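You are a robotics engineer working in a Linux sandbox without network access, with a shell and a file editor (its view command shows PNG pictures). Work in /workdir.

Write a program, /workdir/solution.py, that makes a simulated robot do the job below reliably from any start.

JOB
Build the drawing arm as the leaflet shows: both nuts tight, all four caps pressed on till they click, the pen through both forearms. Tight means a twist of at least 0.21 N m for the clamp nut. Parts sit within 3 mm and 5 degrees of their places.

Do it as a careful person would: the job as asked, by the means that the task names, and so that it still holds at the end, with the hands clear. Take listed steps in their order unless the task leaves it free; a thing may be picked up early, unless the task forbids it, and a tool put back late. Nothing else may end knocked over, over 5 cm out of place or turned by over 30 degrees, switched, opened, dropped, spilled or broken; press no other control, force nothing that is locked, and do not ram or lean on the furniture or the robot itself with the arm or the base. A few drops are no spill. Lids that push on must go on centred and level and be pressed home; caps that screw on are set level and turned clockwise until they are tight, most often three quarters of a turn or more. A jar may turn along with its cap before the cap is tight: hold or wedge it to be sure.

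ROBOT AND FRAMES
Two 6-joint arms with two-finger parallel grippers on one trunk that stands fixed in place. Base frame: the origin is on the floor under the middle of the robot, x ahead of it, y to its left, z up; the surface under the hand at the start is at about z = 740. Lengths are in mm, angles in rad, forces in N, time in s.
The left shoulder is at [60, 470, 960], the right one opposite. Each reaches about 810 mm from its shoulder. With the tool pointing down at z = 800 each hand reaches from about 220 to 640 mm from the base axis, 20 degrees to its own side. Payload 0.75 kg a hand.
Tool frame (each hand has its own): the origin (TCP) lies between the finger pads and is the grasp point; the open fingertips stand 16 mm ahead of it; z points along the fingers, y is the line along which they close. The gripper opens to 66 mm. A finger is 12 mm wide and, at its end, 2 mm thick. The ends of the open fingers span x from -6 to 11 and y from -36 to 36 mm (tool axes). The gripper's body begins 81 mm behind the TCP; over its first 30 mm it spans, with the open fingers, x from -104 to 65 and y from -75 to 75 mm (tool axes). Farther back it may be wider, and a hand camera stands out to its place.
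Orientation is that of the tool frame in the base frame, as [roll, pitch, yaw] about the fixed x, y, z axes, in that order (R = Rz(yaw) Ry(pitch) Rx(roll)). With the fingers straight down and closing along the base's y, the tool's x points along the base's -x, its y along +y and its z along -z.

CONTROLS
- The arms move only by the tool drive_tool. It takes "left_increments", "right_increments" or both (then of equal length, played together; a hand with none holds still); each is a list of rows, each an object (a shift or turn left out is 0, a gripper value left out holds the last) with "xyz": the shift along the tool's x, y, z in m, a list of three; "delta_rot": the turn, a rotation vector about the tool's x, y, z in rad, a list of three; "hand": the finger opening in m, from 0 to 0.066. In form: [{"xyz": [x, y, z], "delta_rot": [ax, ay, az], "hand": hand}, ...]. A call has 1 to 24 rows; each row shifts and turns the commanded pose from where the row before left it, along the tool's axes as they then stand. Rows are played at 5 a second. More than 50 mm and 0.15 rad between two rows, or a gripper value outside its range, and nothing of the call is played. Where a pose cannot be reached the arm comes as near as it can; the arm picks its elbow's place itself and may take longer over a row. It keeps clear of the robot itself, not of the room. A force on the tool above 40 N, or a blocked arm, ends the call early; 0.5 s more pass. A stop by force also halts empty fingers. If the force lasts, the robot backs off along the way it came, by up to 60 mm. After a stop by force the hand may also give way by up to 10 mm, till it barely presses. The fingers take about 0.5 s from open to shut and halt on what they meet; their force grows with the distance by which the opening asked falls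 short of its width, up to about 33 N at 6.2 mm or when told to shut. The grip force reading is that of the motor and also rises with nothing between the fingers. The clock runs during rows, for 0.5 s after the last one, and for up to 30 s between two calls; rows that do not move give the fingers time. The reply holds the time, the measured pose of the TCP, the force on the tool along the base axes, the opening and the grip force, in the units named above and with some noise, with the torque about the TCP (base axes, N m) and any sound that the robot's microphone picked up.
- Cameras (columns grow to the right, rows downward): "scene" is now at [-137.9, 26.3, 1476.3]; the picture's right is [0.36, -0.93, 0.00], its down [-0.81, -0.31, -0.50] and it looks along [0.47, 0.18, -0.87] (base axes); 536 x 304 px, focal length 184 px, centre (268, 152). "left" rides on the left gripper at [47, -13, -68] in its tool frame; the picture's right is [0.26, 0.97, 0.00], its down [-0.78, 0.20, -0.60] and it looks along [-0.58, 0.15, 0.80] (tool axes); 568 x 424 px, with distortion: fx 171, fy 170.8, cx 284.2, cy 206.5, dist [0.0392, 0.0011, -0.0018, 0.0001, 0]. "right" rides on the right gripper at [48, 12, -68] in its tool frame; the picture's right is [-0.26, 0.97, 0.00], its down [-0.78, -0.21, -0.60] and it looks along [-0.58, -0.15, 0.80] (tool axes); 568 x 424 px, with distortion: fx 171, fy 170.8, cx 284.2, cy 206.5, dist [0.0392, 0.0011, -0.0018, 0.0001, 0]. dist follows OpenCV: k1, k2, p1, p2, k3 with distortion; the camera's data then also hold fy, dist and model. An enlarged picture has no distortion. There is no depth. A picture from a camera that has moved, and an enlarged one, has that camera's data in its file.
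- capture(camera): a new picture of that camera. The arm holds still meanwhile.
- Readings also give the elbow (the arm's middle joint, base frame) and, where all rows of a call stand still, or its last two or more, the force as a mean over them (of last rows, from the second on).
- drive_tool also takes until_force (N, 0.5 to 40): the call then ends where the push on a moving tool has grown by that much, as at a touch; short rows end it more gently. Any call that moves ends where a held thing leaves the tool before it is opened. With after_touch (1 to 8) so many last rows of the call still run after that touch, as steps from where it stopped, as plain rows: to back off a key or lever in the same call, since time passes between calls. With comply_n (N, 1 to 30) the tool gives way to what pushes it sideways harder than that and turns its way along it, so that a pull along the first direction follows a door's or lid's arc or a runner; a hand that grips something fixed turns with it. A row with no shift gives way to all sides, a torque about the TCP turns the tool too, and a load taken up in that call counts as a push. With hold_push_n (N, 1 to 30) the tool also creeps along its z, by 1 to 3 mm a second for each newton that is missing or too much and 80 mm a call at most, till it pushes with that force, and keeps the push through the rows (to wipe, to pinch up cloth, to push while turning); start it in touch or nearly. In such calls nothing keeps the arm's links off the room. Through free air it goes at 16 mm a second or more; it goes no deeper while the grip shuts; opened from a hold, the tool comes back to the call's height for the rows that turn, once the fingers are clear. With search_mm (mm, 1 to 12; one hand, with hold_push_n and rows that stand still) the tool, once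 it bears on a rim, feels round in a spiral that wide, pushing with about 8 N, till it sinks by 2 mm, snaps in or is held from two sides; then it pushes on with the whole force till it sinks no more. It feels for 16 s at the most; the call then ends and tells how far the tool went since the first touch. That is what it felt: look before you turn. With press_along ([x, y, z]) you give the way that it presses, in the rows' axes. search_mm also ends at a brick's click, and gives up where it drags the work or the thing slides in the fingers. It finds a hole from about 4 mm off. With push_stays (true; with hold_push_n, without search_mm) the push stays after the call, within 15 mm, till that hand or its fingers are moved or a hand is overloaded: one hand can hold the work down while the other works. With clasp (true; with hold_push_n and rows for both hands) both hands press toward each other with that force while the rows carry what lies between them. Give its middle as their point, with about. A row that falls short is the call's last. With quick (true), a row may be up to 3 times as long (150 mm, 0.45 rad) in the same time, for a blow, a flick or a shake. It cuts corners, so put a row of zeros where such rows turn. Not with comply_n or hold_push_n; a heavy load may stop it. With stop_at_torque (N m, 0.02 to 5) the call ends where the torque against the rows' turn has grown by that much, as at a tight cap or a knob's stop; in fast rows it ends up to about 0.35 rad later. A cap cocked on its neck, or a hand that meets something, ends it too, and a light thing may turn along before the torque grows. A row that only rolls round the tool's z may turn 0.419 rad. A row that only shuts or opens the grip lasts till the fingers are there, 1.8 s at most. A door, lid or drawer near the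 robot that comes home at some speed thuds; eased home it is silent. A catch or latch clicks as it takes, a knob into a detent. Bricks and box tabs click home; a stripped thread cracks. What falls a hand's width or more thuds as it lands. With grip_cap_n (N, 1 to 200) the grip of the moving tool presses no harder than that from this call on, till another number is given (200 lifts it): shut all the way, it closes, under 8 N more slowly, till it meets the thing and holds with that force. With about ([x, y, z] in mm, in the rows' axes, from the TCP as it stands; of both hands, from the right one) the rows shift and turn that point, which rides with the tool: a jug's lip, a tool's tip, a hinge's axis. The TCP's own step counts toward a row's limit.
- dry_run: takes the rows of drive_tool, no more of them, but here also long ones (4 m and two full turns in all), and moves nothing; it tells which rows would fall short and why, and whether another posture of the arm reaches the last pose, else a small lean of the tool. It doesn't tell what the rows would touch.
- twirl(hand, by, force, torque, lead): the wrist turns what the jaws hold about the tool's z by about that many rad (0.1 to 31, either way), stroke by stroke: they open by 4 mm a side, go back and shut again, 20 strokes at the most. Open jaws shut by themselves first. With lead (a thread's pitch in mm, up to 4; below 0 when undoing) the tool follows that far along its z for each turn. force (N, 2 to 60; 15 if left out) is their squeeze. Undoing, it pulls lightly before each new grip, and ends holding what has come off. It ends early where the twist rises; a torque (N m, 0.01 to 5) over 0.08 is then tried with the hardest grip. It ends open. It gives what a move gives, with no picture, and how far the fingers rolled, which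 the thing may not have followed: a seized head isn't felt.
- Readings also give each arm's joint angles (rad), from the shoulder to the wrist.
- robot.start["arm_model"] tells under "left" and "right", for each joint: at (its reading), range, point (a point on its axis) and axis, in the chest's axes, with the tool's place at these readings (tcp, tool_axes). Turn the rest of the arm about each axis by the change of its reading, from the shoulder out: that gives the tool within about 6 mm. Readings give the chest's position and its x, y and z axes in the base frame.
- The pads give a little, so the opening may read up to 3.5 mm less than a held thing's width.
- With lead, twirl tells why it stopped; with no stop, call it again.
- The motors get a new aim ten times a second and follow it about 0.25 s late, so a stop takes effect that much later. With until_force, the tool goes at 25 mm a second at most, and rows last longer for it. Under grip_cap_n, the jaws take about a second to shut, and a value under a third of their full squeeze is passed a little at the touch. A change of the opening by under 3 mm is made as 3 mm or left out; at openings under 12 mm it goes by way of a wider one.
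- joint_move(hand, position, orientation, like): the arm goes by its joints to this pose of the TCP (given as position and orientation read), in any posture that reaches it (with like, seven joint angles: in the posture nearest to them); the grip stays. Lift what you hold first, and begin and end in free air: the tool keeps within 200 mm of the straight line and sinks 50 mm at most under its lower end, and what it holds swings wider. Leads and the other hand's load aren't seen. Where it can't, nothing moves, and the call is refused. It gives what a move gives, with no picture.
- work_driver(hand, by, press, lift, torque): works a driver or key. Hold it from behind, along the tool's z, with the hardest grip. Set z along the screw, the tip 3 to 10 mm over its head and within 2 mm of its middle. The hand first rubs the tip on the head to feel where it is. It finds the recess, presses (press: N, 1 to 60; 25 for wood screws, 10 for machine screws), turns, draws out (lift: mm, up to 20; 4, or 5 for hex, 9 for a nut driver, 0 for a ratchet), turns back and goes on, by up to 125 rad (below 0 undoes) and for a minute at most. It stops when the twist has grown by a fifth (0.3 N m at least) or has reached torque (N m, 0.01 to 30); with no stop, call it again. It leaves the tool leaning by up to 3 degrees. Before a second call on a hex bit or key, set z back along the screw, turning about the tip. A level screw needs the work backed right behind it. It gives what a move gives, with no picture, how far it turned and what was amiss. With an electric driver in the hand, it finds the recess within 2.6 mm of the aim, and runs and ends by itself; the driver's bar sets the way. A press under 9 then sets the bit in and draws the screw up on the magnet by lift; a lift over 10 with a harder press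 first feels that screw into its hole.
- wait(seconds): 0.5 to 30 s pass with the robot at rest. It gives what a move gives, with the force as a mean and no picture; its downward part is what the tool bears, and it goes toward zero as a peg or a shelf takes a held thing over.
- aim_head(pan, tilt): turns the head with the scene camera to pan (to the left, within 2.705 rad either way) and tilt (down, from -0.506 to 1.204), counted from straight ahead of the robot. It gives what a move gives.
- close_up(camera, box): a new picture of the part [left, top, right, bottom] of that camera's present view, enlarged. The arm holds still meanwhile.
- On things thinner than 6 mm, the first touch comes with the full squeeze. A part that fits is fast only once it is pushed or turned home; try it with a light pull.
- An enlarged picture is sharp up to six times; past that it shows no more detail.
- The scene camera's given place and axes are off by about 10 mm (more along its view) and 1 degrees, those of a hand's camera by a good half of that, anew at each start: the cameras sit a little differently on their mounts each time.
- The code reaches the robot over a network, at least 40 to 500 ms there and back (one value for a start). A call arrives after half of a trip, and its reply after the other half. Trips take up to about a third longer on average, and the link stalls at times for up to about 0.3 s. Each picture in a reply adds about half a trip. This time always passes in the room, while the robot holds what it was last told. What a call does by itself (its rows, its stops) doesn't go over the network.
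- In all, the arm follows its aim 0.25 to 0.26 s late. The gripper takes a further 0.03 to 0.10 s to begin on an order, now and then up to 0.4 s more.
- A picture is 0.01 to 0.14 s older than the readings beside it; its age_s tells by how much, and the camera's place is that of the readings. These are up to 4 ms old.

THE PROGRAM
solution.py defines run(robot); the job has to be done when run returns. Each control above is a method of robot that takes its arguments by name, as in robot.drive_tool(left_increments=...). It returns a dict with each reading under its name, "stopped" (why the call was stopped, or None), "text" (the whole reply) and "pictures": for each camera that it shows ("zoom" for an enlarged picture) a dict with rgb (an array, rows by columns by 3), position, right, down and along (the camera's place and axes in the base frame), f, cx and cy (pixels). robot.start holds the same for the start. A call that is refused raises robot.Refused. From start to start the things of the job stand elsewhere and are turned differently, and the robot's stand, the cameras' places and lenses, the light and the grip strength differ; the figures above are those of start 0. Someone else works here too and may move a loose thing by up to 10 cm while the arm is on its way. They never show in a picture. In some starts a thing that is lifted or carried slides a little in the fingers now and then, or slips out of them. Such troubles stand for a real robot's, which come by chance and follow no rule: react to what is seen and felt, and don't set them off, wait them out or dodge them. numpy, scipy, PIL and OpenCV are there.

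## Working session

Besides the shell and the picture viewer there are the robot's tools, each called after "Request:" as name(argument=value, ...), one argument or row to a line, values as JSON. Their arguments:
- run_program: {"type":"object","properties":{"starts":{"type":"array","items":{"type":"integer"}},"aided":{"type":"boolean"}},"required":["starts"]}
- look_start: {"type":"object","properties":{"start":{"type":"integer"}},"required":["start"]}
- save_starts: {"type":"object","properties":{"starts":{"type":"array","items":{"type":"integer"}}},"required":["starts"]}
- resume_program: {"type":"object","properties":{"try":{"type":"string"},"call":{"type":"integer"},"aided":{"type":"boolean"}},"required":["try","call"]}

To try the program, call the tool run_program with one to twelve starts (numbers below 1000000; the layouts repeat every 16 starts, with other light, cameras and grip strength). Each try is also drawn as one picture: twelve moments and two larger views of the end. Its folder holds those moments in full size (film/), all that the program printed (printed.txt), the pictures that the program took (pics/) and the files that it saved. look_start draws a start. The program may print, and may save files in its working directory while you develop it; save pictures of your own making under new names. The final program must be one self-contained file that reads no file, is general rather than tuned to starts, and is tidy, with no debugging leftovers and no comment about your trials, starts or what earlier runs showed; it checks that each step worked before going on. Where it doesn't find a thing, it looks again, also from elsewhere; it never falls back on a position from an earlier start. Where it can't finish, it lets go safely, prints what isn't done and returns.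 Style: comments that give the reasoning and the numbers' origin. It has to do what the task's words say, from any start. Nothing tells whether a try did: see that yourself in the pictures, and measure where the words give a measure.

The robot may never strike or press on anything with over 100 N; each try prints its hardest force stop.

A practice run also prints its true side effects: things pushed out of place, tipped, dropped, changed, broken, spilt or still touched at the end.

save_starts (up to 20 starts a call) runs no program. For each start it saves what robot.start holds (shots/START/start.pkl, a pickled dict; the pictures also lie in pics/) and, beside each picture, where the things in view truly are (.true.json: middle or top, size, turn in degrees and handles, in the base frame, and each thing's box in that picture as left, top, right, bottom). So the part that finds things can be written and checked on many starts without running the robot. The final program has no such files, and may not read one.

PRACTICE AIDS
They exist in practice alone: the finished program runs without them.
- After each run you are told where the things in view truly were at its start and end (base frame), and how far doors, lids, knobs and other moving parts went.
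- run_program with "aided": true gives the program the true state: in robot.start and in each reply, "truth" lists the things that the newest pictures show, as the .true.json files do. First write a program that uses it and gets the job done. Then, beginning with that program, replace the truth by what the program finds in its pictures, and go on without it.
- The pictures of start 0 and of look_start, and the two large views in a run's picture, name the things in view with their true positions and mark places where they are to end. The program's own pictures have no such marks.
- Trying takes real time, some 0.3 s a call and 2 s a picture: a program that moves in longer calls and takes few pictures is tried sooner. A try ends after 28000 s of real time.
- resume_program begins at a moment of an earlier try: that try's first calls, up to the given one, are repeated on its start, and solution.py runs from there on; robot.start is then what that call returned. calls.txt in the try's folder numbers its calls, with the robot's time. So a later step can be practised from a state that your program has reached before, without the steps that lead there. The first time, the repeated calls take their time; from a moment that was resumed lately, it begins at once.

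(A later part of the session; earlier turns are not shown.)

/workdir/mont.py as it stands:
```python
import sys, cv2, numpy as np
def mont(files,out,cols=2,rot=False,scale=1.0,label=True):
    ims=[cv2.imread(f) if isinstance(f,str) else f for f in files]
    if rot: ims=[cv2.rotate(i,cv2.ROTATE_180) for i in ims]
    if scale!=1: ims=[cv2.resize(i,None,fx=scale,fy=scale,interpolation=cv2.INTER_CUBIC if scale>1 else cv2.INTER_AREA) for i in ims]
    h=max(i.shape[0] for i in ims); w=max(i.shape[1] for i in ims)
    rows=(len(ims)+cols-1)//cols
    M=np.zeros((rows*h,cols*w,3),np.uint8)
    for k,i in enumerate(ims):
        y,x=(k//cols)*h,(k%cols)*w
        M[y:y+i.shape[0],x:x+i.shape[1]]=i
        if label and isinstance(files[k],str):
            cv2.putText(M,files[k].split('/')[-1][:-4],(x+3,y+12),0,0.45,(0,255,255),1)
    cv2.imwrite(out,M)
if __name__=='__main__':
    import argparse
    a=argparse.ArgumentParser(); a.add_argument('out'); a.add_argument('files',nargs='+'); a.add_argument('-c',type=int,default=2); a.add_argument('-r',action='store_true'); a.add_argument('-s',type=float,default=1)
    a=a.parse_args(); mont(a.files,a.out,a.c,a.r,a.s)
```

```bash
cd /workdir && cat src/c_kit.py
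```

```text
# ----------------------------------------------------------------------------------------------
# The kit. Sizes were measured on close-ups of the parts. A part's frame has z up as it is built
# in, with the origin on its underside, on the axis of the hole that it is put on by.
# The base's frame has its origin under the plate's middle and x toward the studs.
# ----------------------------------------------------------------------------------------------

TABLE, MAT = 740.0, 750.0          # the table's top, and that of the mat which the kit lies on
STUD = np.array([67.0, 57.2])      # the left stud; the right side mirrors the left one
POCKET = np.array([52.7, 30.1])    # the left pocket's middle
SLATE_X = -76.2                    # the middle between the slate's guides
SHAFT_X = -10.0                    # a servo's shaft, from the servo's middle
UPPER, FORE = 65.0, 105.0          # from joint to joint on an upper arm and on a forearm


def base_shape():
    shape = Shape().box((-117.5, 117.5), (-100, 100), (2, 10), 0.8).box((90, 114), (-40, 40), (10, 22), 1.5)
    for side in (1, -1):
        x, y = STUD * [1, side]
        shape.cylinder(x, y, 7, 10, 45.2).cylinder(x, y, 4, 45.2, 68.1).rim(x, y, 69, 3)
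        pocket = shift(*POCKET * [1, side])
        shape.box((-23.4, 23.4), (-13.35, 13.35), (10, 22), 0.3, pocket, solid=False)
        for k in (1, -1):
            shape.line(*at(pocket, [(-20.4, k * 10.4, 22), (20.4, k * 10.4, 22)]), Z, -k * Y)
            shape.line(*at(pocket, [(k * 20.4, -10.4, 22), (k * 20.4, 10.4, 22)]), Z, -k * X)
            shape.join(Shape().box((-23.4, 23.4), (k * 10.4, k * 13.35), (10, 22), 0, pocket), edges=False)
            shape.join(Shape().box((k * 20.4, k * 23.4), (-13.35, 13.35), (10, 22), 0, pocket), edges=False)
            shape.box((SLATE_X + k * 28.8, SLATE_X + k * 33.8), (side * 30.2, side * 50), (10, 14), 0.3)
        shape.box((SLATE_X - 20, SLATE_X + 20), (side * 55.9, side * 60.9), (10, 14), 0.3)
    return shape


def servo_shape():
    def square(half, z):
        return at(flat(SHAFT_X, 0, z, np.pi / 4), [(half, half, 0), (-half, half, 0), (-half, -half, 0), (half, -half, 0)])

    shape = Shape(1).box((-20, 20), (-10, 10), (0, 36), 1)
    shape.join(Shape().cylinder(SHAFT_X, 0, 7.5, 36, 38), edges=False)  # black on black
    shape.taper(square(3.7, 38), square(3.7, 51.1)).taper(square(3.7, 51.1), square(2.85, 52))
    shape.cylinder(SHAFT_X, 0, 2.85, 52, 59).rim(SHAFT_X, 0, 60, 1.85)
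    for z, k in itertools.product((14.3, 25.3), (1, -1)):  # the purple band
        shape.line((-19, k * 10, z), (19, k * 10, z), k * Y, k * Y).line((k * 20, -9, z), (k * 20, 9, z), k * X, k * X)
    return shape


def upper_arm_shape():
    shape = Shape(1).box((-9, 9), (-9, 9), (0, 14), 0.3).box((9, UPPER), (-9, 9), (0, 8), 0.6)
    shape.cylinder(UPPER, 0, 9, 0, 8, 0.5).cylinder(UPPER, 0, 4, 8, 34.8).rim(UPPER, 0, 36, 2.8)
    for k in range(4):
        a, b, inward = at(turn(Z * k * np.pi / 2), [(3.9, -3.9, 14), (3.9, 3.9, 14), -X])
        shape.line(a, b, Z, inward)
    return shape


def forearm_shape(foot):
    shape = Shape(1).box((5, FORE - 8), (-7, 7), (0, 10), 0.8)
    shape.cylinder(0, 0, 9, 0, 10, 0.4).cylinder(FORE, 0, 11, 0, 10, 0.4)
    shape.rim(0, 0, 10, 4.2, hole=True, rounding=0.3).rim(FORE, 0, 10, 6, hole=True, rounding=0.3)
    return shape.cylinder(82.4, 0, 2.4, -40, 0, 0.8) if foot else shape


def cap_shape(radius):
    shape = Shape(1).cylinder(0, 0, radius, 0, 10.8).rim(0, 0, 7.6, radius).rim(0, 0, 0, 3.5, -1, hole=True)
    shape.pieces[0] = np.vstack([shape.pieces[0], [0, 0, 13]])  # the dome's top
    return shape


def bush_shape(radius, hole, low, high, rounding):
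    shape = Shape(1).cylinder(0, 0, radius, low, high, rounding)
    return shape.rim(0, 0, high, hole, hole=True, rounding=rounding).rim(0, 0, low, hole, -1, True, rounding)


def nut_shape():
    return bush_shape(13.95, 4.38, 4, 14, 0).cylinder(0, 0, 9, 0, 4).rim(0, 0, 0, 4.38, -1, hole=True)


def bar_shape():
    shape = Shape(1).box((-70, 70), (-9, 9), (0, 8), 0.4)
    return shape.rim(STUD[1], 0, 8, 4.6, hole=True).rim(-STUD[1], 0, 8, 4.6, hole=True)


def pen_shape():
    shape = Shape(1).cylinder(0, 0, 5.5, 12, 105, 1.0)
    shape.pieces.append(np.zeros((1, 3)))  # the tip
    return shape


BASE = base_shape()
MAT_SHAPE = Shape(6).box((-187, 172), (-430, 430), (-10, 0))  # in the frame of the base as it first stands
LEAFLET = Shape().box((192, 400), (-230, 230), (0, 300)).corners  # in the same frame, with room to spare

# Paints: hue (degrees), saturation and value, each from and to, with the mat's colour scaled to MAT_COLOUR.
MAT_COLOUR = np.array([105.0, 125.0, 140.0])
TEAL, PURPLE, GREEN = (160, 198, 0.43, 1, 0.2, 9), (250, 295, 0.3, 1, 0.15, 9), (105, 155, 0.3, 1, 0.15, 9)
YELLOW, ORANGE, RED = (40, 62, 0.55, 1, 0.35, 9), (14, 33, 0.55, 1, 0.35, 9), (340, 372, 0.4, 1, 0.2, 9)
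BLUE, BLACK, BRASS = (208, 235, 0.5, 1, 0.25, 9), (0, 360, 0, 0.3, 0, 0.43), (30, 62, 0.5, 1, 0.12, 9)
WHITE, GREY = (0, 360, 0, 0.16, 0.6, 9), (0, 360, 0, 0.14, 0.3, 9)

UPRIGHT, OVER = np.eye(4), turn(X * np.pi)
SIDES = [turn(X * np.pi / 2), turn(-X * np.pi / 2)]
ENDS = [turn(Y * np.pi / 2), turn(-Y * np.pi / 2)]


class Kind:
    """What is known about one kind of part.

    rests: the ways it can lie. fold: how many turns about its z look alike (24 for round parts).
    grips: (middle of the pads, line of closing, width, cost). stand: (height it is kept at, the stand's shape).
    marks: (paint, points that show it) to find the part by, where that is not simply its one paint at its middle.
    """

    def __init__(self, name, count, shape, paints, rests, fold, grips, stand=None, marks=()):
        self.name, self.count, self.shape, self.paints = name, count, shape, paints
        self.rests, self.fold, self.grips, self.stand, self.marks = rests, fold, grips, stand, marks
        self.middle = (shape.corners.min(0) + shape.corners.max(0)) / 2
        self.radius = float(np.linalg.norm(shape.corners - self.middle, axis=1).max())
        self.alike = [turn(Z * 2 * np.pi * k / fold) for k in range(fold)]

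    def lying(self, rest, x, y, level, yaw):
        """Its pose when it lies on a level with its middle at x, y."""
        pose = turn(Z * yaw) @ rest
        return frame([*([x, y] - at(pose, self.middle)[:2]), level - at(pose, self.shape.corners)[:, 2].min()]) @ pose


def along(places, height, width, lever=60):
    """Grips across a long part. The farther from its hole, the more a push on it turns the part in the fingers."""
    return [((x, 0, height), Y, width, abs(x) / 60 + max(abs(x) - lever, 0) / 8) for x in places]


FOREARM_GRIPS = along([22, 38, 54], 6, 14, 26) + [((0, 0, 6), turn(Z * a)[:3, 1], 18, abs(a)) for a in (0, -0.2, 0.2, -0.4, 0.4)]


def sleepers(places, length):
    shape = Shape(3)
    for x in places:
        shape.box((x - 5, x + 5), (-length / 2, length / 2), (-8, -0.5))
    return 8.0, shape


SERVO = Kind('servo', 2, servo_shape(), [PURPLE, BLACK, BRASS], [UPRIGHT] + SIDES + ENDS, 1,
             along([0, 8], 20, 20) + [((0, 0, 20), X, 40, 0.2), ((0, 0, 27), X, 40, 0.4), ((0, 0, 27), Y, 20, 0.4), ((8, 0, 27), Y, 20, 0.5)],
             marks=[(BRASS, [(SHAFT_X, 0, z) for z in (43, 47, 51, 55)]),
                    (PURPLE, [(k * x, k * y, 20) for x, y in ((20, 0), (10, 10), (-10, 10)) for k in (1, -1)])])
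SLATE = Kind('slate', 1, Shape().box((-55, 55), (-28, 28), (0, 6), 0.6), [WHITE], [UPRIGHT], 2,
             along([0, -12, 12], 5.5, 56), sleepers((-35, 35), 68))
BAR = Kind('clamp bar', 1, bar_shape(), [GREY], [UPRIGHT], 2, along([0, -15, 15, -44, 44], 5.5, 18, 30), sleepers((-30, 30), 32))
NUT = Kind('nut', 2, nut_shape(), [PURPLE], [UPRIGHT, OVER, SIDES[0]], 24, [((0, 0, 7.5), Y, 28, 0)])
UPPER_ARM = Kind('upper arm', 2, upper_arm_shape(), [YELLOW], [UPRIGHT, turn(Y * 0.33) @ OVER] + SIDES, 1,
                 along([0], 7, 18) + along([18, 32, 46], 5.5, 18, 13) + [((0, 0, 10.5), Y, 18, 0.15), ((UPPER, 0, 25), X, 8, 4.5)])
SHAFT_CAP = Kind('shaft cap', 2, cap_shape(9), [GREEN], [UPRIGHT, OVER, SIDES[0]], 24, [((0, 0, 6.5), Y, 18, 0)])
RING = Kind('ring', 2, bush_shape(9, 4.2, 0, 10, 0.4), [WHITE], [UPRIGHT, SIDES[0]], 24, [((0, 0, 5.5), Y, 18, 0)])
FOOTED = Kind('footed forearm', 1, forearm_shape(True), [BLUE], [UPRIGHT, OVER] + SIDES, 1,
              FOREARM_GRIPS + [((82.4, 0, -22), X, 4.8, 4.5)],
              (40.0, Shape(3).cylinder(0, 0, 8, -40, -0.5).cylinder(0, 0, 3.5, -0.5, 10)))
PLAIN = Kind('plain forearm', 1, forearm_shape(False), [ORANGE], [UPRIGHT], 1,
             FOREARM_GRIPS, sleepers((23, 83), 32))
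ELBOW_CAP = Kind('elbow cap', 2, cap_shape(7.5), [RED], [UPRIGHT, OVER, SIDES[0]], 24, [((0, 0, 6.5), Y, 15, 0)])
PEN = Kind('pen', 1, pen_shape(), [GREEN], [UPRIGHT, SIDES[0]], 24, [((0, 0, 88), Y, 11, 0), ((0, 0, 76), Y, 11, 0.3)],
           (0.0, Shape(3).box((-17, 17), (-17, 17), (0, 36))), [(GREEN, [(0, 0, z) for z in (45, 70, 95)])])
STAND_DEPTH = {FOOTED: 10.5, PEN: 36.0}  # these two stay upright only on their stands, which they go into this deep
KINDS = [SERVO, SLATE, BAR, NUT, UPPER_ARM, SHAFT_CAP, RING, FOOTED, PLAIN, ELBOW_CAP, PEN]


@functools.lru_cache(None)
def fingers_shape(opening):
    """Both fingers in the tool's frame: a wedge at the tip, and a thicker root behind it."""
    shape = Shape(2)
    for side in (1, -1):
        def section(z, x0, x1, thickness):
            inner, outer = side * (opening / 2 + 0.2), side * (opening / 2 + 0.2 + thickness)
            return [(x0, inner, z), (x1, inner, z), (x1, outer, z), (x0, outer, z)]
        shape.taper(section(16, -1.6, 8.2, 2.5), section(-35, -11.3, 21.2, 13.7))
        shape.taper(section(-35, -11.3, 27, 15), section(-55, -16, 31, 20))
        shape.taper(section(-55, -16, 31, 20), section(-81, -20, 22, 20))
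    return shape


# The gripper's body within the bounds that the robot's description gives: the fingers' rail, the
# bracket on the -x side, and the hand's camera on its stalk.
PALM_BOXES = [((-25, 25), (-79, 79), (-115, -81)), ((-104, -25), (-26, 26), (-150, -83)),
              ((25, 64), (-26, 26), (-95, -58)), ((-45, 45), (-45, 45), (-230, -115))]
PALM = functools.reduce(lambda shape, box: shape.box(*box), PALM_BOXES, Shape(5))
PALM_POINTS = np.array([point for box in PALM_BOXES
                        for point in itertools.product(*(np.linspace(a, b, int((b - a) / 14) + 2) for a, b in box))
                        if any(value in ends for value, ends in zip(point, box))])
PAD = np.array([3.4, 0, 12])  # the point of the pads that a part is gripped at
```

```bash
cd /workdir && grep -v -E "settled|sunk" runs/026_start44/log.txt | awk '{print substr($0,1,150)}' | sed -n '/left upper arm/,$p' | head -150
```

```text
502 TASK fit the left upper arm
504 inspect upper arm 0.86 [0.0 -1.5 1.4 -0.5 0.1 0.1]
511 grip 16.80 miss [1.1 -0.5 -0.8 -0.3 0.5 -0.1] [-0.3 0.3 -0.2 0.1 0.0 0.0]
512 move left True 1.17 lean -10.00 [18.0 0.0 5.5] 34 34
516 load upper arm 0.99 [0.4 -0.7 0.3 0.4 -0.0 0.2] 0.99
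516 base 0.87 [-0.2 -0.4 -0.3 -0.0 0.1 0.2]
516 carrier 0.84 [-0.2 -0.3 -0.4 0.2 0.4 -0.3] 0.36
516 room 0.41 80.13 27.26
523 rubbed [-0.9 1.1 9.7] -0.11
525 rubbed [-0.6 1.1 7.1] 4.89
527 rubbed [-0.1 0.8 5.3] 1.39
529 rubbed [0.1 0.2 2.6] 7.88
530 load upper arm 0.75 [0.6 -0.0 -1.1 -0.1 -7.0 -0.6] 0.52
533 load upper arm 1.00 [-0.2 0.0 -0.2 -0.2 0.7 0.0] 1.00
533 base 0.83 [-0.8 2.8 -0.4 0.0 -0.1 0.8]
533 carrier 0.83 [0.3 -0.2 -0.1 -0.1 0.0 0.4] 0.21
533 room 0.74 76.33 23.42
538 rubbed [-0.7 0.6 13.3] 3.00
546 base 0.86 [0.1 0.3 -0.1 0.1 0.2 -0.2]
546 carrier 0.83 [-0.2 -0.2 0.1 -0.3 0.4 0.3] 0.84
546 after 0.84 [-1.2 0.5 1.6] [1.3 -0.2]
546 CHECKPOINT fit the left upper arm t 1293 cpu 185
546 TASK fit the right upper arm
549 inspect upper arm 0.83 [-0.2 -1.6 0.5 -0.7 0.3 -0.4]
555 grip 17.40 miss [0.8 -1.3 0.1 0.0 0.3 -0.1] [0.1 0.2 -0.1 0.0 -0.1 -0.0]
556 move left False 0.66 lean 15.00 [0.0 0.0 10.5] 34 34
559 load upper arm 0.89 [0.3 -0.5 0.7 -0.0 0.1 -0.3] 0.89
559 room 0.62 9.53 5.77
570 inspect upper arm 0.89 [-0.4 -0.4 1.0 0.3 0.1 0.0]
575 grip 16.80 miss [-0.0 0.6 0.0 0.2 0.1 0.2] [-0.0 -0.0 -0.2 -0.0 -0.1 0.0]
576 move right True 1.54 lean -5.00 [18.0 0.0 5.5] 34 29
580 load upper arm 0.99 [0.0 0.3 -0.2 -0.1 -0.1 -0.0] 0.99
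580 base 0.91 [-0.0 0.2 0.6 -0.0 0.3 -0.0]
580 carrier 0.87 [-0.4 0.2 -0.4 0.2 -0.3 0.1] 0.32
580 room 0.26 79.05 33.28
589 rubbed [-0.8 -0.3 10.9] 2.80
592 rubbed [-0.8 -0.3 8.1] 0.55
594 rubbed [-0.9 -0.8 3.4] 0.50
596 rubbed [-0.1 0.4 0.8] 8.68
599 base 0.89 [0.3 -0.2 -0.4 -0.1 -0.1 -0.1]
599 carrier 0.78 [0.3 0.4 0.2 0.2 0.4 -0.3] 0.42
599 after 0.84 [-0.7 -0.2 1.0] [1.4 0.3]
599 CHECKPOINT fit the right upper arm t 1413 cpu 194
599 TASK fit the left shaft cap
604 inspect shaft cap 0.92 [-0.0 -1.3 0.2 -0.0 0.3 3.0]
610 grip 16.50 miss [1.7 -1.4 1.0 -0.2 -0.4 0.4] [-0.6 0.4 -0.4 0.1 0.1 0.0]
611 move left True 0.38 lean 15.00 [0.0 0.0 6.5] 34 34
615 load shaft cap 0.98 [0.7 -0.4 -0.9 -0.0 -0.2 -0.3] 0.98
615 base 0.85 [0.7 0.4 0.5 -0.0 0.1 0.1]
615 carrier 0.87 [-1.7 0.2 0.0 0.0 -0.1 -0.2] 0.99
615 room 0.29 68.92 0.54
621 press 1 [438.3 21.8 832.3] 14.92 0
622 press 2 [438.3 21.9 832.3] 15.37 0
623 HEARD snap
623 press 3 [438.1 22.2 831.6] 16.61 1
627 base 0.98 [0.0 0.1 -0.1 -0.1 -0.1 -0.0]
627 carrier 0.71 [-1.0 -0.2 0.3 0.1 -0.1 0.3] 0.80
627 after 0.92 [1.4 0.3 1.3] [0.3 0.1]
627 CHECKPOINT fit the left shaft cap t 1464 cpu 197
627 TASK fit the right shaft cap
631 inspect shaft cap 0.15 [-8.5 3.4 0.0 0.0 0.0 -0.0]
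632 inspect shaft cap 0.93 [58.3 6.6 0.5 -0.0 -0.0 5.2]
637 inspect shaft cap 0.98 [-0.1 -0.2 0.7 0.3 -0.1 -2.3]
645 grip 17.10 miss [0.2 -0.3 -0.9 -0.2 0.2 -0.2] [0.1 0.0 -0.1 -0.1 -0.2 0.3]
646 move left True 2.16 lean -25.00 [0.0 0.0 6.5] 34 34
650 load shaft cap 0.94 [-0.4 -0.3 0.5 0.0 -0.0 0.1] 0.94
650 base 0.98 [-0.9 -0.2 -0.7 -0.0 -0.2 0.1]
650 carrier 0.85 [-0.2 0.1 0.2 0.5 0.4 -0.1] 0.61
650 room 0.55 42.77 0.66
655 rubbed [0.1 0.7 4.5] 2.92
657 press 1 [441.0 -41.8 833.1] 11.59 0
658 press 2 [441.0 -41.7 833.2] 13.91 0
659 press 3 [440.9 -41.6 833.0] 15.83 0
660 HEARD snap
660 press 4 [440.4 -41.2 832.1] 18.50 1
664 base 0.92 [0.1 0.2 -0.0 -0.0 0.0 -0.0]
664 carrier 0.80 [-0.3 0.2 0.1 0.2 0.3 0.0] 0.92
664 after 0.94 [-0.1 -0.1 0.6] [0.5 6.2]
664 CHECKPOINT fit the right shaft cap t 1556 cpu 207
664 TASK fit the right ring
670 inspect ring 1.00 [-0.8 0.4 0.5 -0.2 -0.6 -3.9]
678 grip 15.90 miss [-0.1 -0.2 -0.8 -0.1 0.7 -0.2] [-1.2 -0.4 -0.0 -0.0 0.2 0.0]
679 move right True 0.72 lean 3.11 [0.0 0.0 5.5] 34 34
682 load ring 0.96 [0.4 0.1 0.2 0.0 -0.1 0.1] 0.96
682 base 0.91 [-0.4 0.2 -0.0 0.0 0.1 -0.2]
682 carrier 0.78 [0.1 0.1 0.2 0.1 0.2 0.3] 1.27
682 room 0.06 72.11 0.86
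702 base 0.97 [0.1 -0.1 0.4 -0.1 -0.0 0.1]
702 carrier 0.80 [-0.3 -0.7 -0.3 -0.1 0.1 -0.2] 1.10
702 after 0.99 [0.7 0.5 -0.6] [2.6 0.4]
702 CHECKPOINT fit the right ring t 1620 cpu 211
702 TASK fit the footed forearm
707 inspect footed forearm 0.89 [-0.7 -0.4 0.5 0.5 0.7 1.6]
713 grip 12.90 miss [0.4 0.3 -0.6 -0.2 -0.0 0.0] [-0.0 0.1 -0.3 0.1 -0.1 0.0]
714 move left True 0.45 lean 0.44 [22.0 0.0 6.0] 30 30
717 load footed forearm 0.93 [-0.0 -0.5 -0.5 0.1 0.1 -0.2] 0.93
717 base 0.90 [0.9 -0.0 0.3 0.1 0.1 -0.0]
717 carrier 0.82 [0.0 -0.5 0.1 0.2 -0.4 0.0] 1.56
717 room 0.07 70.53 32.60
731 base 0.95 [-0.2 -0.1 -0.3 0.1 0.0 0.1]
731 carrier 0.85 [-0.1 -0.0 0.1 0.1 -0.1 -0.3] 1.48
731 after 0.86 [1.2 0.7 -1.7] [1.2 -0.5]
731 CHECKPOINT fit the footed forearm t 1672 cpu 214
731 TASK fit the left ring
736 inspect ring 1.00 [-0.4 0.7 0.4 -0.2 0.1 -5.5]
743 grip 16.50 miss [-1.0 -0.9 1.4 -0.3 0.5 -0.0] [-0.0 -0.1 -0.2 0.1 0.1 0.1]
744 move right True 1.09 lean 24.23 [0.0 0.0 5.5] 34 34
749 load ring 0.91 [0.1 0.2 0.4 0.0 -0.1 0.4] 0.91
749 base 0.91 [-0.1 0.4 -0.1 0.0 -0.1 -0.1]
749 carrier 0.96 [0.0 0.5 -0.2 -0.1 0.4 -0.0] 1.27
749 room 0.28 69.73 4.25
762 base 0.95 [-0.5 -0.3 0.3 -0.0 -0.3 -0.0]
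762 carrier 0.82 [0.7 -0.2 -0.2 -0.1 0.3 -0.4] 1.35
762 after 0.99 [-0.0 -0.4 0.2] [1.8 -1.2]
762 CHECKPOINT fit the left ring t 1735 cpu 217
762 TASK fit the plain forearm
766 inspect plain forearm 0.96 [-0.5 -0.6 0.5 0.1 0.1 0.1]
772 grip 12.90 miss [0.1 -0.7 -0.9 -0.3 0.2 -0.0] [-0.1 -0.5 -0.3 -0.1 0.0 0.0]
773 move right True 0.46 lean 0.11 [22.0 0.0 6.0] 30 30
777 load plain forearm 0.98 [-0.0 -0.0 1.2 0.0 -0.2 0.6] 0.98
777 base 0.96 [-0.3 0.7 -0.9 -0.2 0.2 -0.0]
777 carrier 0.86 [0.6 0.5 0.3 0.1 -0.1 0.2] 1.35
777 room 0.00 81.77 48.49
785 rubbed [-0.2 -1.2 6.4] -0.96
788 rubbed [-0.6 -0.6 -0.9] -0.40
791 base 0.92 [0.2 -0.6 0.3 -0.1 0.0 -0.2]
791 carrier 0.89 [-0.3 0.1 -0.0 -0.2 -0.3 -0.3] 1.36
791 after 0.81 [0.9 -0.4 -0.9] [3.5 0.7]
791 CHECKPOINT fit the plain forearm t 1796 cpu 220
791 TASK fit the left elbow cap
794 inspect elbow cap 0.92 [-0.8 0.8 0.6 0.1 -0.0 3.1]
800 grip 14.10 miss [0.7 0.1 0.1 -0.1 -0.1 -0.1] [0.1 -0.3 -0.3 -0.2 -0.0 0.0]
801 move right True 1.10 lean 23.59 [0.0 0.0 6.5] 31 31
805 load elbow cap 0.95 [0.2 0.2 -0.5 0.0 0.0 0.1] 0.95
805 base 0.88 [-0.0 -0.4 0.8 0.0 -0.2 0.1]
805 carrier 0.90 [-0.2 0.2 -0.6 0.8 0.1 -0.5] 0.92
805 room 0.36 44.45 0.95
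814 HEARD pop
814 press 1 [387.9 52.3 838.0] 7.55 0
815 press 2 [387.1 52.1 836.4] 7.35 0
816 press 3 [386.8 51.7 835.6] 12.66 0
817 press 4 [385.8 51.6 834.3] 13.96 0
818 press 5 [385.4 51.3 833.2] 18.64 0
819 press 6 [384.8 51.1 832.0] 20.45 0
820 press 7 [384.4 50.6 831.1] 22.16 0
821 press 8 [384.1 50.1 830.2] 26.20 0
822 press 9 [383.4 49.6 829.0] 30.67 0
823 HEARD snap
826 base 0.98 [-0.3 -0.9 0.4 0.0 -0.1 0.0]
826 carrier 0.44 [4.3 -3.2 0.6 -0.5 0.0 2.5] 1.34
```

```bash
cd /workdir && for s in 16 17 18 19 20 21 23 24 25 26 29 44; do echo "== $s"; grep -E "TROUBLE|HEARD" runs/026_start$s/log.txt | awk '{printf "%s | ", substr($0,1,90)}' | sed 's/TROUBLE //g; s/HEARD //g'; echo; done
```

```text
== 16
483 fit the right upper arm: the upper arm has turned in the hand | 569 snap | 621 snap | 673 fit the footed forearm: the footed forearm has turned in the hand | 679 the left arm was stopped: stopped in row 6 (left hand): the arm was blocked (f | 683 fit the footed forearm: the left arm was stopped: it fell short | 685 the left arm was stopped: it fell short | 688 fit the footed forearm: the left arm was stopped: it fell short | 690 the left arm was stopped: it fell short | 692 fit the footed forearm: the left arm was stopped: it fell short | 694 the left arm was stopped: it fell short | 696 fit the footed forearm: the left arm was stopped: it fell short | 699 the left arm was stopped: stopped in row 19 (left hand): the arm was blocked ( | 
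== 17
510 snap | 542 snap | 601 pop | 665 press the left shaft cap home: the left shaft cap does not click | 705 snap | 771 fit the plain forearm: the plain forearm is not in its place | 807 pop | 826 fit the left elbow cap: the elbow cap has turned in the hand | 860 snap | 884 pop | 899 fit the left elbow cap: the elbow cap has turned in the hand | 945 snap | 945 press the left shaft cap home: the left shaft cap does not click | 
== 18
361 fit the right nut: no nut is to be seen | 415 fit the right nut: no nut is to be seen | 470 fit the right nut: no nut is to be seen | 524 fit the right nut: no nut is to be seen | 578 fit the right nut: no nut is to be seen | 
== 19
576 snap | 640 snap | 806 pop | 878 pop | 881 fit the left elbow cap: the left elbow cap does not go on | 
== 20
204 fit the right servo: the servo has turned in the hand | 277 fit the slate: the left arm was stopped: stopped in row 4 (left hand): the hel | 668 fit the right upper arm: the left arm was stopped: stopped in row 4 (left hand | 755 snap | 791 snap | 
== 21
617 snap | 647 snap | 796 pop | 859 thud | 859 fit the left elbow cap: the elbow cap has slipped | 862 press the left shaft cap home: the right arm was stopped: stopped in row 6 (ri | 882 press the left shaft cap home: the shaft cap is not where it was | 
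== 23
534 snap | 568 snap | 623 pop | 651 press the left shaft cap home: the left shaft cap does not click | 687 snap | 778 pop | 787 snap | 806 snap | 835 pop | 886 fit the right elbow cap: the elbow cap has turned in the hand | 913 press the right shaft cap home: the right shaft cap does not click | 
== 24
645 snap | 671 snap | 811 pop | 843 pop | 910 fit the left elbow cap: the left elbow cap does not go on | 944 press the left shaft cap home: the left shaft cap does not click | 
== 25
114 fit the left servo: the servo has turned in the hand | 582 fit the right upper arm: the upper arm has turned in the hand | 663 snap | 695 snap | 827 fit the left elbow cap: the fingers missed the elbow cap | 856 pop | 870 fit the left elbow cap: the elbow cap has turned in the hand | 899 press the left shaft cap home: the left shaft cap does not click | 930 snap | 
== 26
190 fit the slate: the slate is not in its place | 590 snap | 621 snap | 771 pop | 829 fit the left elbow cap: the right arm was stopped: stopped in row 4 (right han | 863 snap | 890 pop | 958 fit the left elbow cap: the left elbow cap does not go on | 
== 29
303 fit the left nut: no way was found to take the nut | 321 fit the left nut: no way was found to take the nut | 340 fit the left nut: no way was found to take the nut | 360 fit the left nut: no way was found to take the nut | 378 fit the left nut: no way was found to take the nut | 
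== 44
109 bring the base within reach: the left arm was stopped: stopped in row 18 (left | 623 snap | 660 snap | 814 pop | 823 snap | 841 snap | 865 pop | 869 snap | 884 snap | 
```

```bash
cd /workdir && sed -n '/^805 room/,$p' runs/026_start44/log.txt | awk '{print substr($0,1,130)}' | head -100; cat runs/026_start44/printed.txt | tail -5 | cut -c1-400
```

```text
805 room 0.36 44.45 0.95
808 settled 2 [0.5 -0.9 0.7] push 2.85 bias [0.0 13.5 -3.0 -1.0 1.2 -2.7]
809 sunk [-0.2 -0.9 10.2] lag 0.00 push -0.62
810 sunk [-0.1 -0.6 6.6] lag 1.06 push 0.75
811 sunk [0.3 -0.1 2.8] lag 0.00 push 0.72
812 sunk [0.8 0.6 0.9] lag 2.05 push 2.68
813 sunk [0.6 1.2 0.2] lag 3.72 push 4.07
814 HEARD pop
814 press 1 [387.9 52.3 838.0] 7.55 0
815 press 2 [387.1 52.1 836.4] 7.35 0
816 press 3 [386.8 51.7 835.6] 12.66 0
817 press 4 [385.8 51.6 834.3] 13.96 0
818 press 5 [385.4 51.3 833.2] 18.64 0
819 press 6 [384.8 51.1 832.0] 20.45 0
820 press 7 [384.4 50.6 831.1] 22.16 0
821 press 8 [384.1 50.1 830.2] 26.20 0
822 press 9 [383.4 49.6 829.0] 30.67 0
823 HEARD snap
826 base 0.98 [-0.3 -0.9 0.4 0.0 -0.1 0.0]
826 carrier 0.44 [4.3 -3.2 0.6 -0.5 0.0 2.5] 1.34
826 after 0.88 [-2.7 3.6 0.4] [5.4 5.3]
826 CHECKPOINT fit the left elbow cap t 1859 cpu 223
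826 TASK press the left shaft cap home
833 inspect shaft cap 0.92 [1.1 -0.1 0.3 -0.2 0.2 -1.0]
835 settled 1 [0.6 0.1 -0.7] push 2.96 bias [-0.3 9.4 -2.3 3.9 2.2 0.7]
838 grip 16.80 miss [0.3 0.5 -1.0 0.2 0.1 0.2] [0.4 -0.5 -0.4 -0.0 -0.1 -0.4]
838 loose cap at [2.6 0.2 1.6]
839 press 1 [431.9 13.5 829.2] 6.35 0
840 press 2 [431.9 13.6 829.0] 15.33 0
841 HEARD snap
841 press 3 [431.5 13.7 828.1] 17.35 1
843 CHECKPOINT press the left shaft cap home t 1901 cpu 229
843 TASK fit the right elbow cap
847 inspect elbow cap 0.96 [-0.7 0.4 0.5 -0.1 -0.1 3.9]
850 settled 2 [-1.4 0.9 -0.6] push 2.06 bias [0.9 6.1 -5.6 -3.0 3.0 1.0]
853 grip 13.50 miss [1.0 0.0 0.0 0.3 -0.2 0.1] [-0.6 0.1 -0.7 0.1 0.2 -0.1]
854 move right True 0.90 lean 2.87 [0.0 0.0 6.5] 31 31
857 load elbow cap 0.99 [0.8 0.2 0.6 -0.0 -0.0 -0.0] 0.99
857 base 0.89 [0.1 0.3 -0.9 -0.0 0.1 -0.0]
857 carrier 0.75 [-0.0 -0.2 -0.2 0.2 0.4 0.6] 1.33
857 room 0.03 76.64 1.10
860 settled 2 [0.6 0.6 2.3] push 2.12 bias [-0.0 11.1 1.0 1.0 -1.3 -0.6]
861 sunk [-0.1 -0.2 10.8] lag 1.60 push -0.62
862 sunk [0.9 -0.1 5.7] lag 0.00 push 1.38
863 sunk [0.7 -0.6 2.1] lag 0.00 push -0.04
864 sunk [0.9 -0.2 0.3] lag 1.79 push 1.66
865 HEARD pop
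865 press 1 [399.8 -92.8 844.3] 5.80 0
866 press 2 [399.8 -93.5 842.1] 8.06 0
867 press 3 [398.9 -93.9 839.6] 12.02 0
868 press 4 [399.0 -94.3 839.0] 15.13 0
869 HEARD snap
869 press 5 [398.7 -94.8 837.8] 15.23 1
873 base 0.96 [0.1 0.1 0.1 0.0 0.2 0.0]
873 carrier 0.44 [4.2 3.7 0.2 -0.0 -0.2 -0.7] 1.32
873 after 0.96 [-3.2 -4.4 -0.4] [2.5 0.2]
873 CHECKPOINT fit the right elbow cap t 1960 cpu 235
873 TASK press the right shaft cap home
876 inspect shaft cap 0.91 [-0.0 0.2 0.5 -0.0 0.2 -2.1]
878 settled 1 [-0.3 0.6 0.2] push 1.68 bias [-1.2 10.3 3.3 2.1 -3.5 -5.2]
881 grip 17.10 miss [0.5 -0.1 0.6 0.1 0.1 -0.1] [-0.3 0.3 -0.3 0.1 -0.0 0.0]
881 loose cap at [-0.1 0.1 1.1]
882 press 1 [440.5 -51.5 831.4] 9.39 0
883 press 2 [440.6 -51.6 831.3] 14.37 0
884 HEARD snap
884 press 3 [440.0 -51.9 830.3] 12.23 1
886 CHECKPOINT press the right shaft cap home t 1990 cpu 240
886 TASK fit the pen
889 inspect pen 0.89 [0.1 -2.4 -0.1 -0.4 -0.1 -7.2]
891 settled 1 [-1.1 0.9 -1.6] push 2.81 bias [-1.3 8.3 1.8 -1.0 -4.5 -2.4]
894 grip 9.60 miss [0.3 0.4 -0.2 0.1 0.2 -0.1] [-0.1 -0.4 -0.6 -0.1 0.0 0.0]
895 move right True 0.01 lean 5.00 [0.0 0.0 88.0] 27 27
900 load pen 0.82 [-0.4 -0.1 -3.1 -0.3 -0.7 -0.6] 0.82
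900 base 0.96 [0.3 0.1 -0.7 0.1 0.0 0.2]
900 carrier 0.77 [-0.2 -0.0 -0.1 -0.4 0.2 -3.2] 3.63
900 room 0.02 95.31 18.95
902 settled 1 [0.5 0.4 1.1] push 1.35 bias [0.3 11.0 0.2 -3.1 -1.9 -0.1]
903 sunk [-0.6 -0.8 62.1] lag 0.00 push 1.68
904 sunk [-0.3 -0.7 57.7] lag 0.00 push 1.70
905 sunk [0.0 0.2 54.9] lag 0.00 push 1.56
906 sunk [0.3 0.0 50.4] lag 0.00 push 1.99
907 sunk [1.0 -0.6 48.3] lag 0.00 push 1.06
908 sunk [1.3 -0.3 43.9] lag 0.00 push 2.02
909 sunk [1.0 -0.6 40.7] lag 0.00 push 1.61
910 sunk [1.1 -0.5 37.9] lag 0.00 push 1.61
911 sunk [1.3 -0.6 33.9] lag 0.00 push 0.94
912 sunk [1.1 -0.6 30.7] lag 0.00 push 1.40
913 sunk [1.0 -0.7 26.7] lag 0.00 push 1.78
914 sunk [1.2 -0.6 23.8] lag 0.00 push 1.76
915 sunk [1.3 -0.3 20.8] lag 0.00 push 1.35
916 sunk [1.2 -0.7 16.6] lag 0.00 push 1.98
917 sunk [1.1 -0.7 13.6] lag 0.00 push 1.31
918 sunk [0.9 -0.9 8.8] lag 0.00 push 1.43
919 sunk [1.4 -0.2 5.8] lag 0.00 push 1.10
920 sunk [1.3 -0.1 3.1] lag 1.20 push 1.10
921 sunk [1.6 0.0 -0.9] lag 0.00 push 2.94
924 base 0.93 [0.4 0.1 0.6 -0.0 0.0 -0.0]
924 carrier 0.67 [0.8 -1.4 -0.4 -0.1 0.2 2.7] 3.84
924 after 0.58 [-3.1 -0.7 0.4] [1.6 0.0]
924 CHECKPOINT fit the pen t 2064 cpu 249
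109 TROUBLE bring the base within reach: the left arm was stopped: stopped in row 18 (left hand): the held thing left the tool; the commanded pose is now the measured one
next: [] calls 927 cpu 249 min 43 [('snap', 6), ('pop', 2)]
```

```bash
cd /workdir && ls runs/026_start44/ | tail -80 | tr '\n' ' '; ls runs/026_start44/film
```

```text
n0549_inspect.jpg n0559_load.jpg n0570_inspect.jpg n0580_base.jpg n0580_carrier.jpg n0580_load.jpg n0599_after.jpg n0599_base.jpg n0599_carrier.jpg n0604_inspect.jpg n0615_base.jpg n0615_carrier.jpg n0615_load.jpg n0627_after.jpg n0627_base.jpg n0627_carrier.jpg n0631_inspect.jpg n0632_inspect.jpg n0637_inspect.jpg n0650_base.jpg n0650_carrier.jpg n0650_load.jpg n0664_after.jpg n0664_base.jpg n0664_carrier.jpg n0670_inspect.jpg n0682_base.jpg n0682_carrier.jpg n0682_load.jpg n0702_after.jpg n0702_base.jpg n0702_carrier.jpg n0707_inspect.jpg n0717_base.jpg n0717_carrier.jpg n0717_load.jpg n0731_after.jpg n0731_base.jpg n0731_carrier.jpg n0736_inspect.jpg n0749_base.jpg n0749_carrier.jpg n0749_load.jpg n0762_after.jpg n0762_base.jpg n0762_carrier.jpg n0766_inspect.jpg n0777_base.jpg n0777_carrier.jpg n0777_load.jpg n0791_after.jpg n0791_base.jpg n0791_carrier.jpg n0794_inspect.jpg n0805_base.jpg n0805_carrier.jpg n0805_load.jpg n0826_after.jpg n0826_base.jpg n0826_carrier.jpg n0833_inspect.jpg n0847_inspect.jpg n0857_base.jpg n0857_carrier.jpg n0857_load.jpg n0873_after.jpg n0873_base.jpg n0873_carrier.jpg n0876_inspect.jpg n0889_inspect.jpg n0900_base.jpg n0900_carrier.jpg n0900_load.jpg n0924_after.jpg n0924_base.jpg n0924_carrier.jpg pics printed.txt rec.pkl solution.py 00_0s.png
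01_48s.png
02_88s.png
03_187s.png
04_338s.png
05_467s.png
06_729s.png
07_955s.png
08_1181s.png
09_1455s.png
10_1700s.png
11_2076s.png
```

View /workdir/runs/026_start44/film/11_2076s.png

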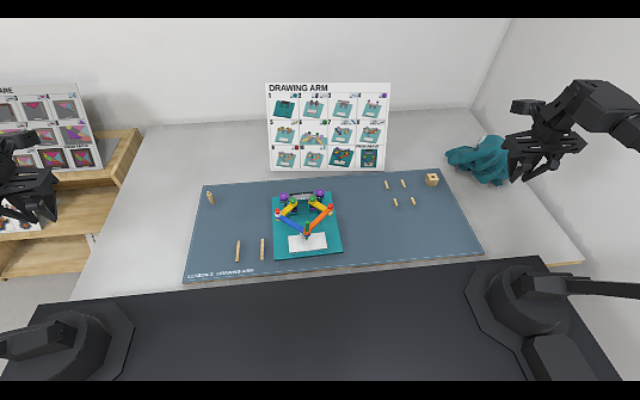

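```bash
cd /workdir && python3 mont.py v/a.png runs/026_start44/n0805_base.jpg runs/026_start44/n0826_base.jpg runs/026_start44/n0873_base.jpg runs/026_start44/n0900_base.jpg runs/026_start44/n0924_base.jpg runs/026_start44/n0924_after.jpg -c 3 -s 1
```

```text
(no output)
```

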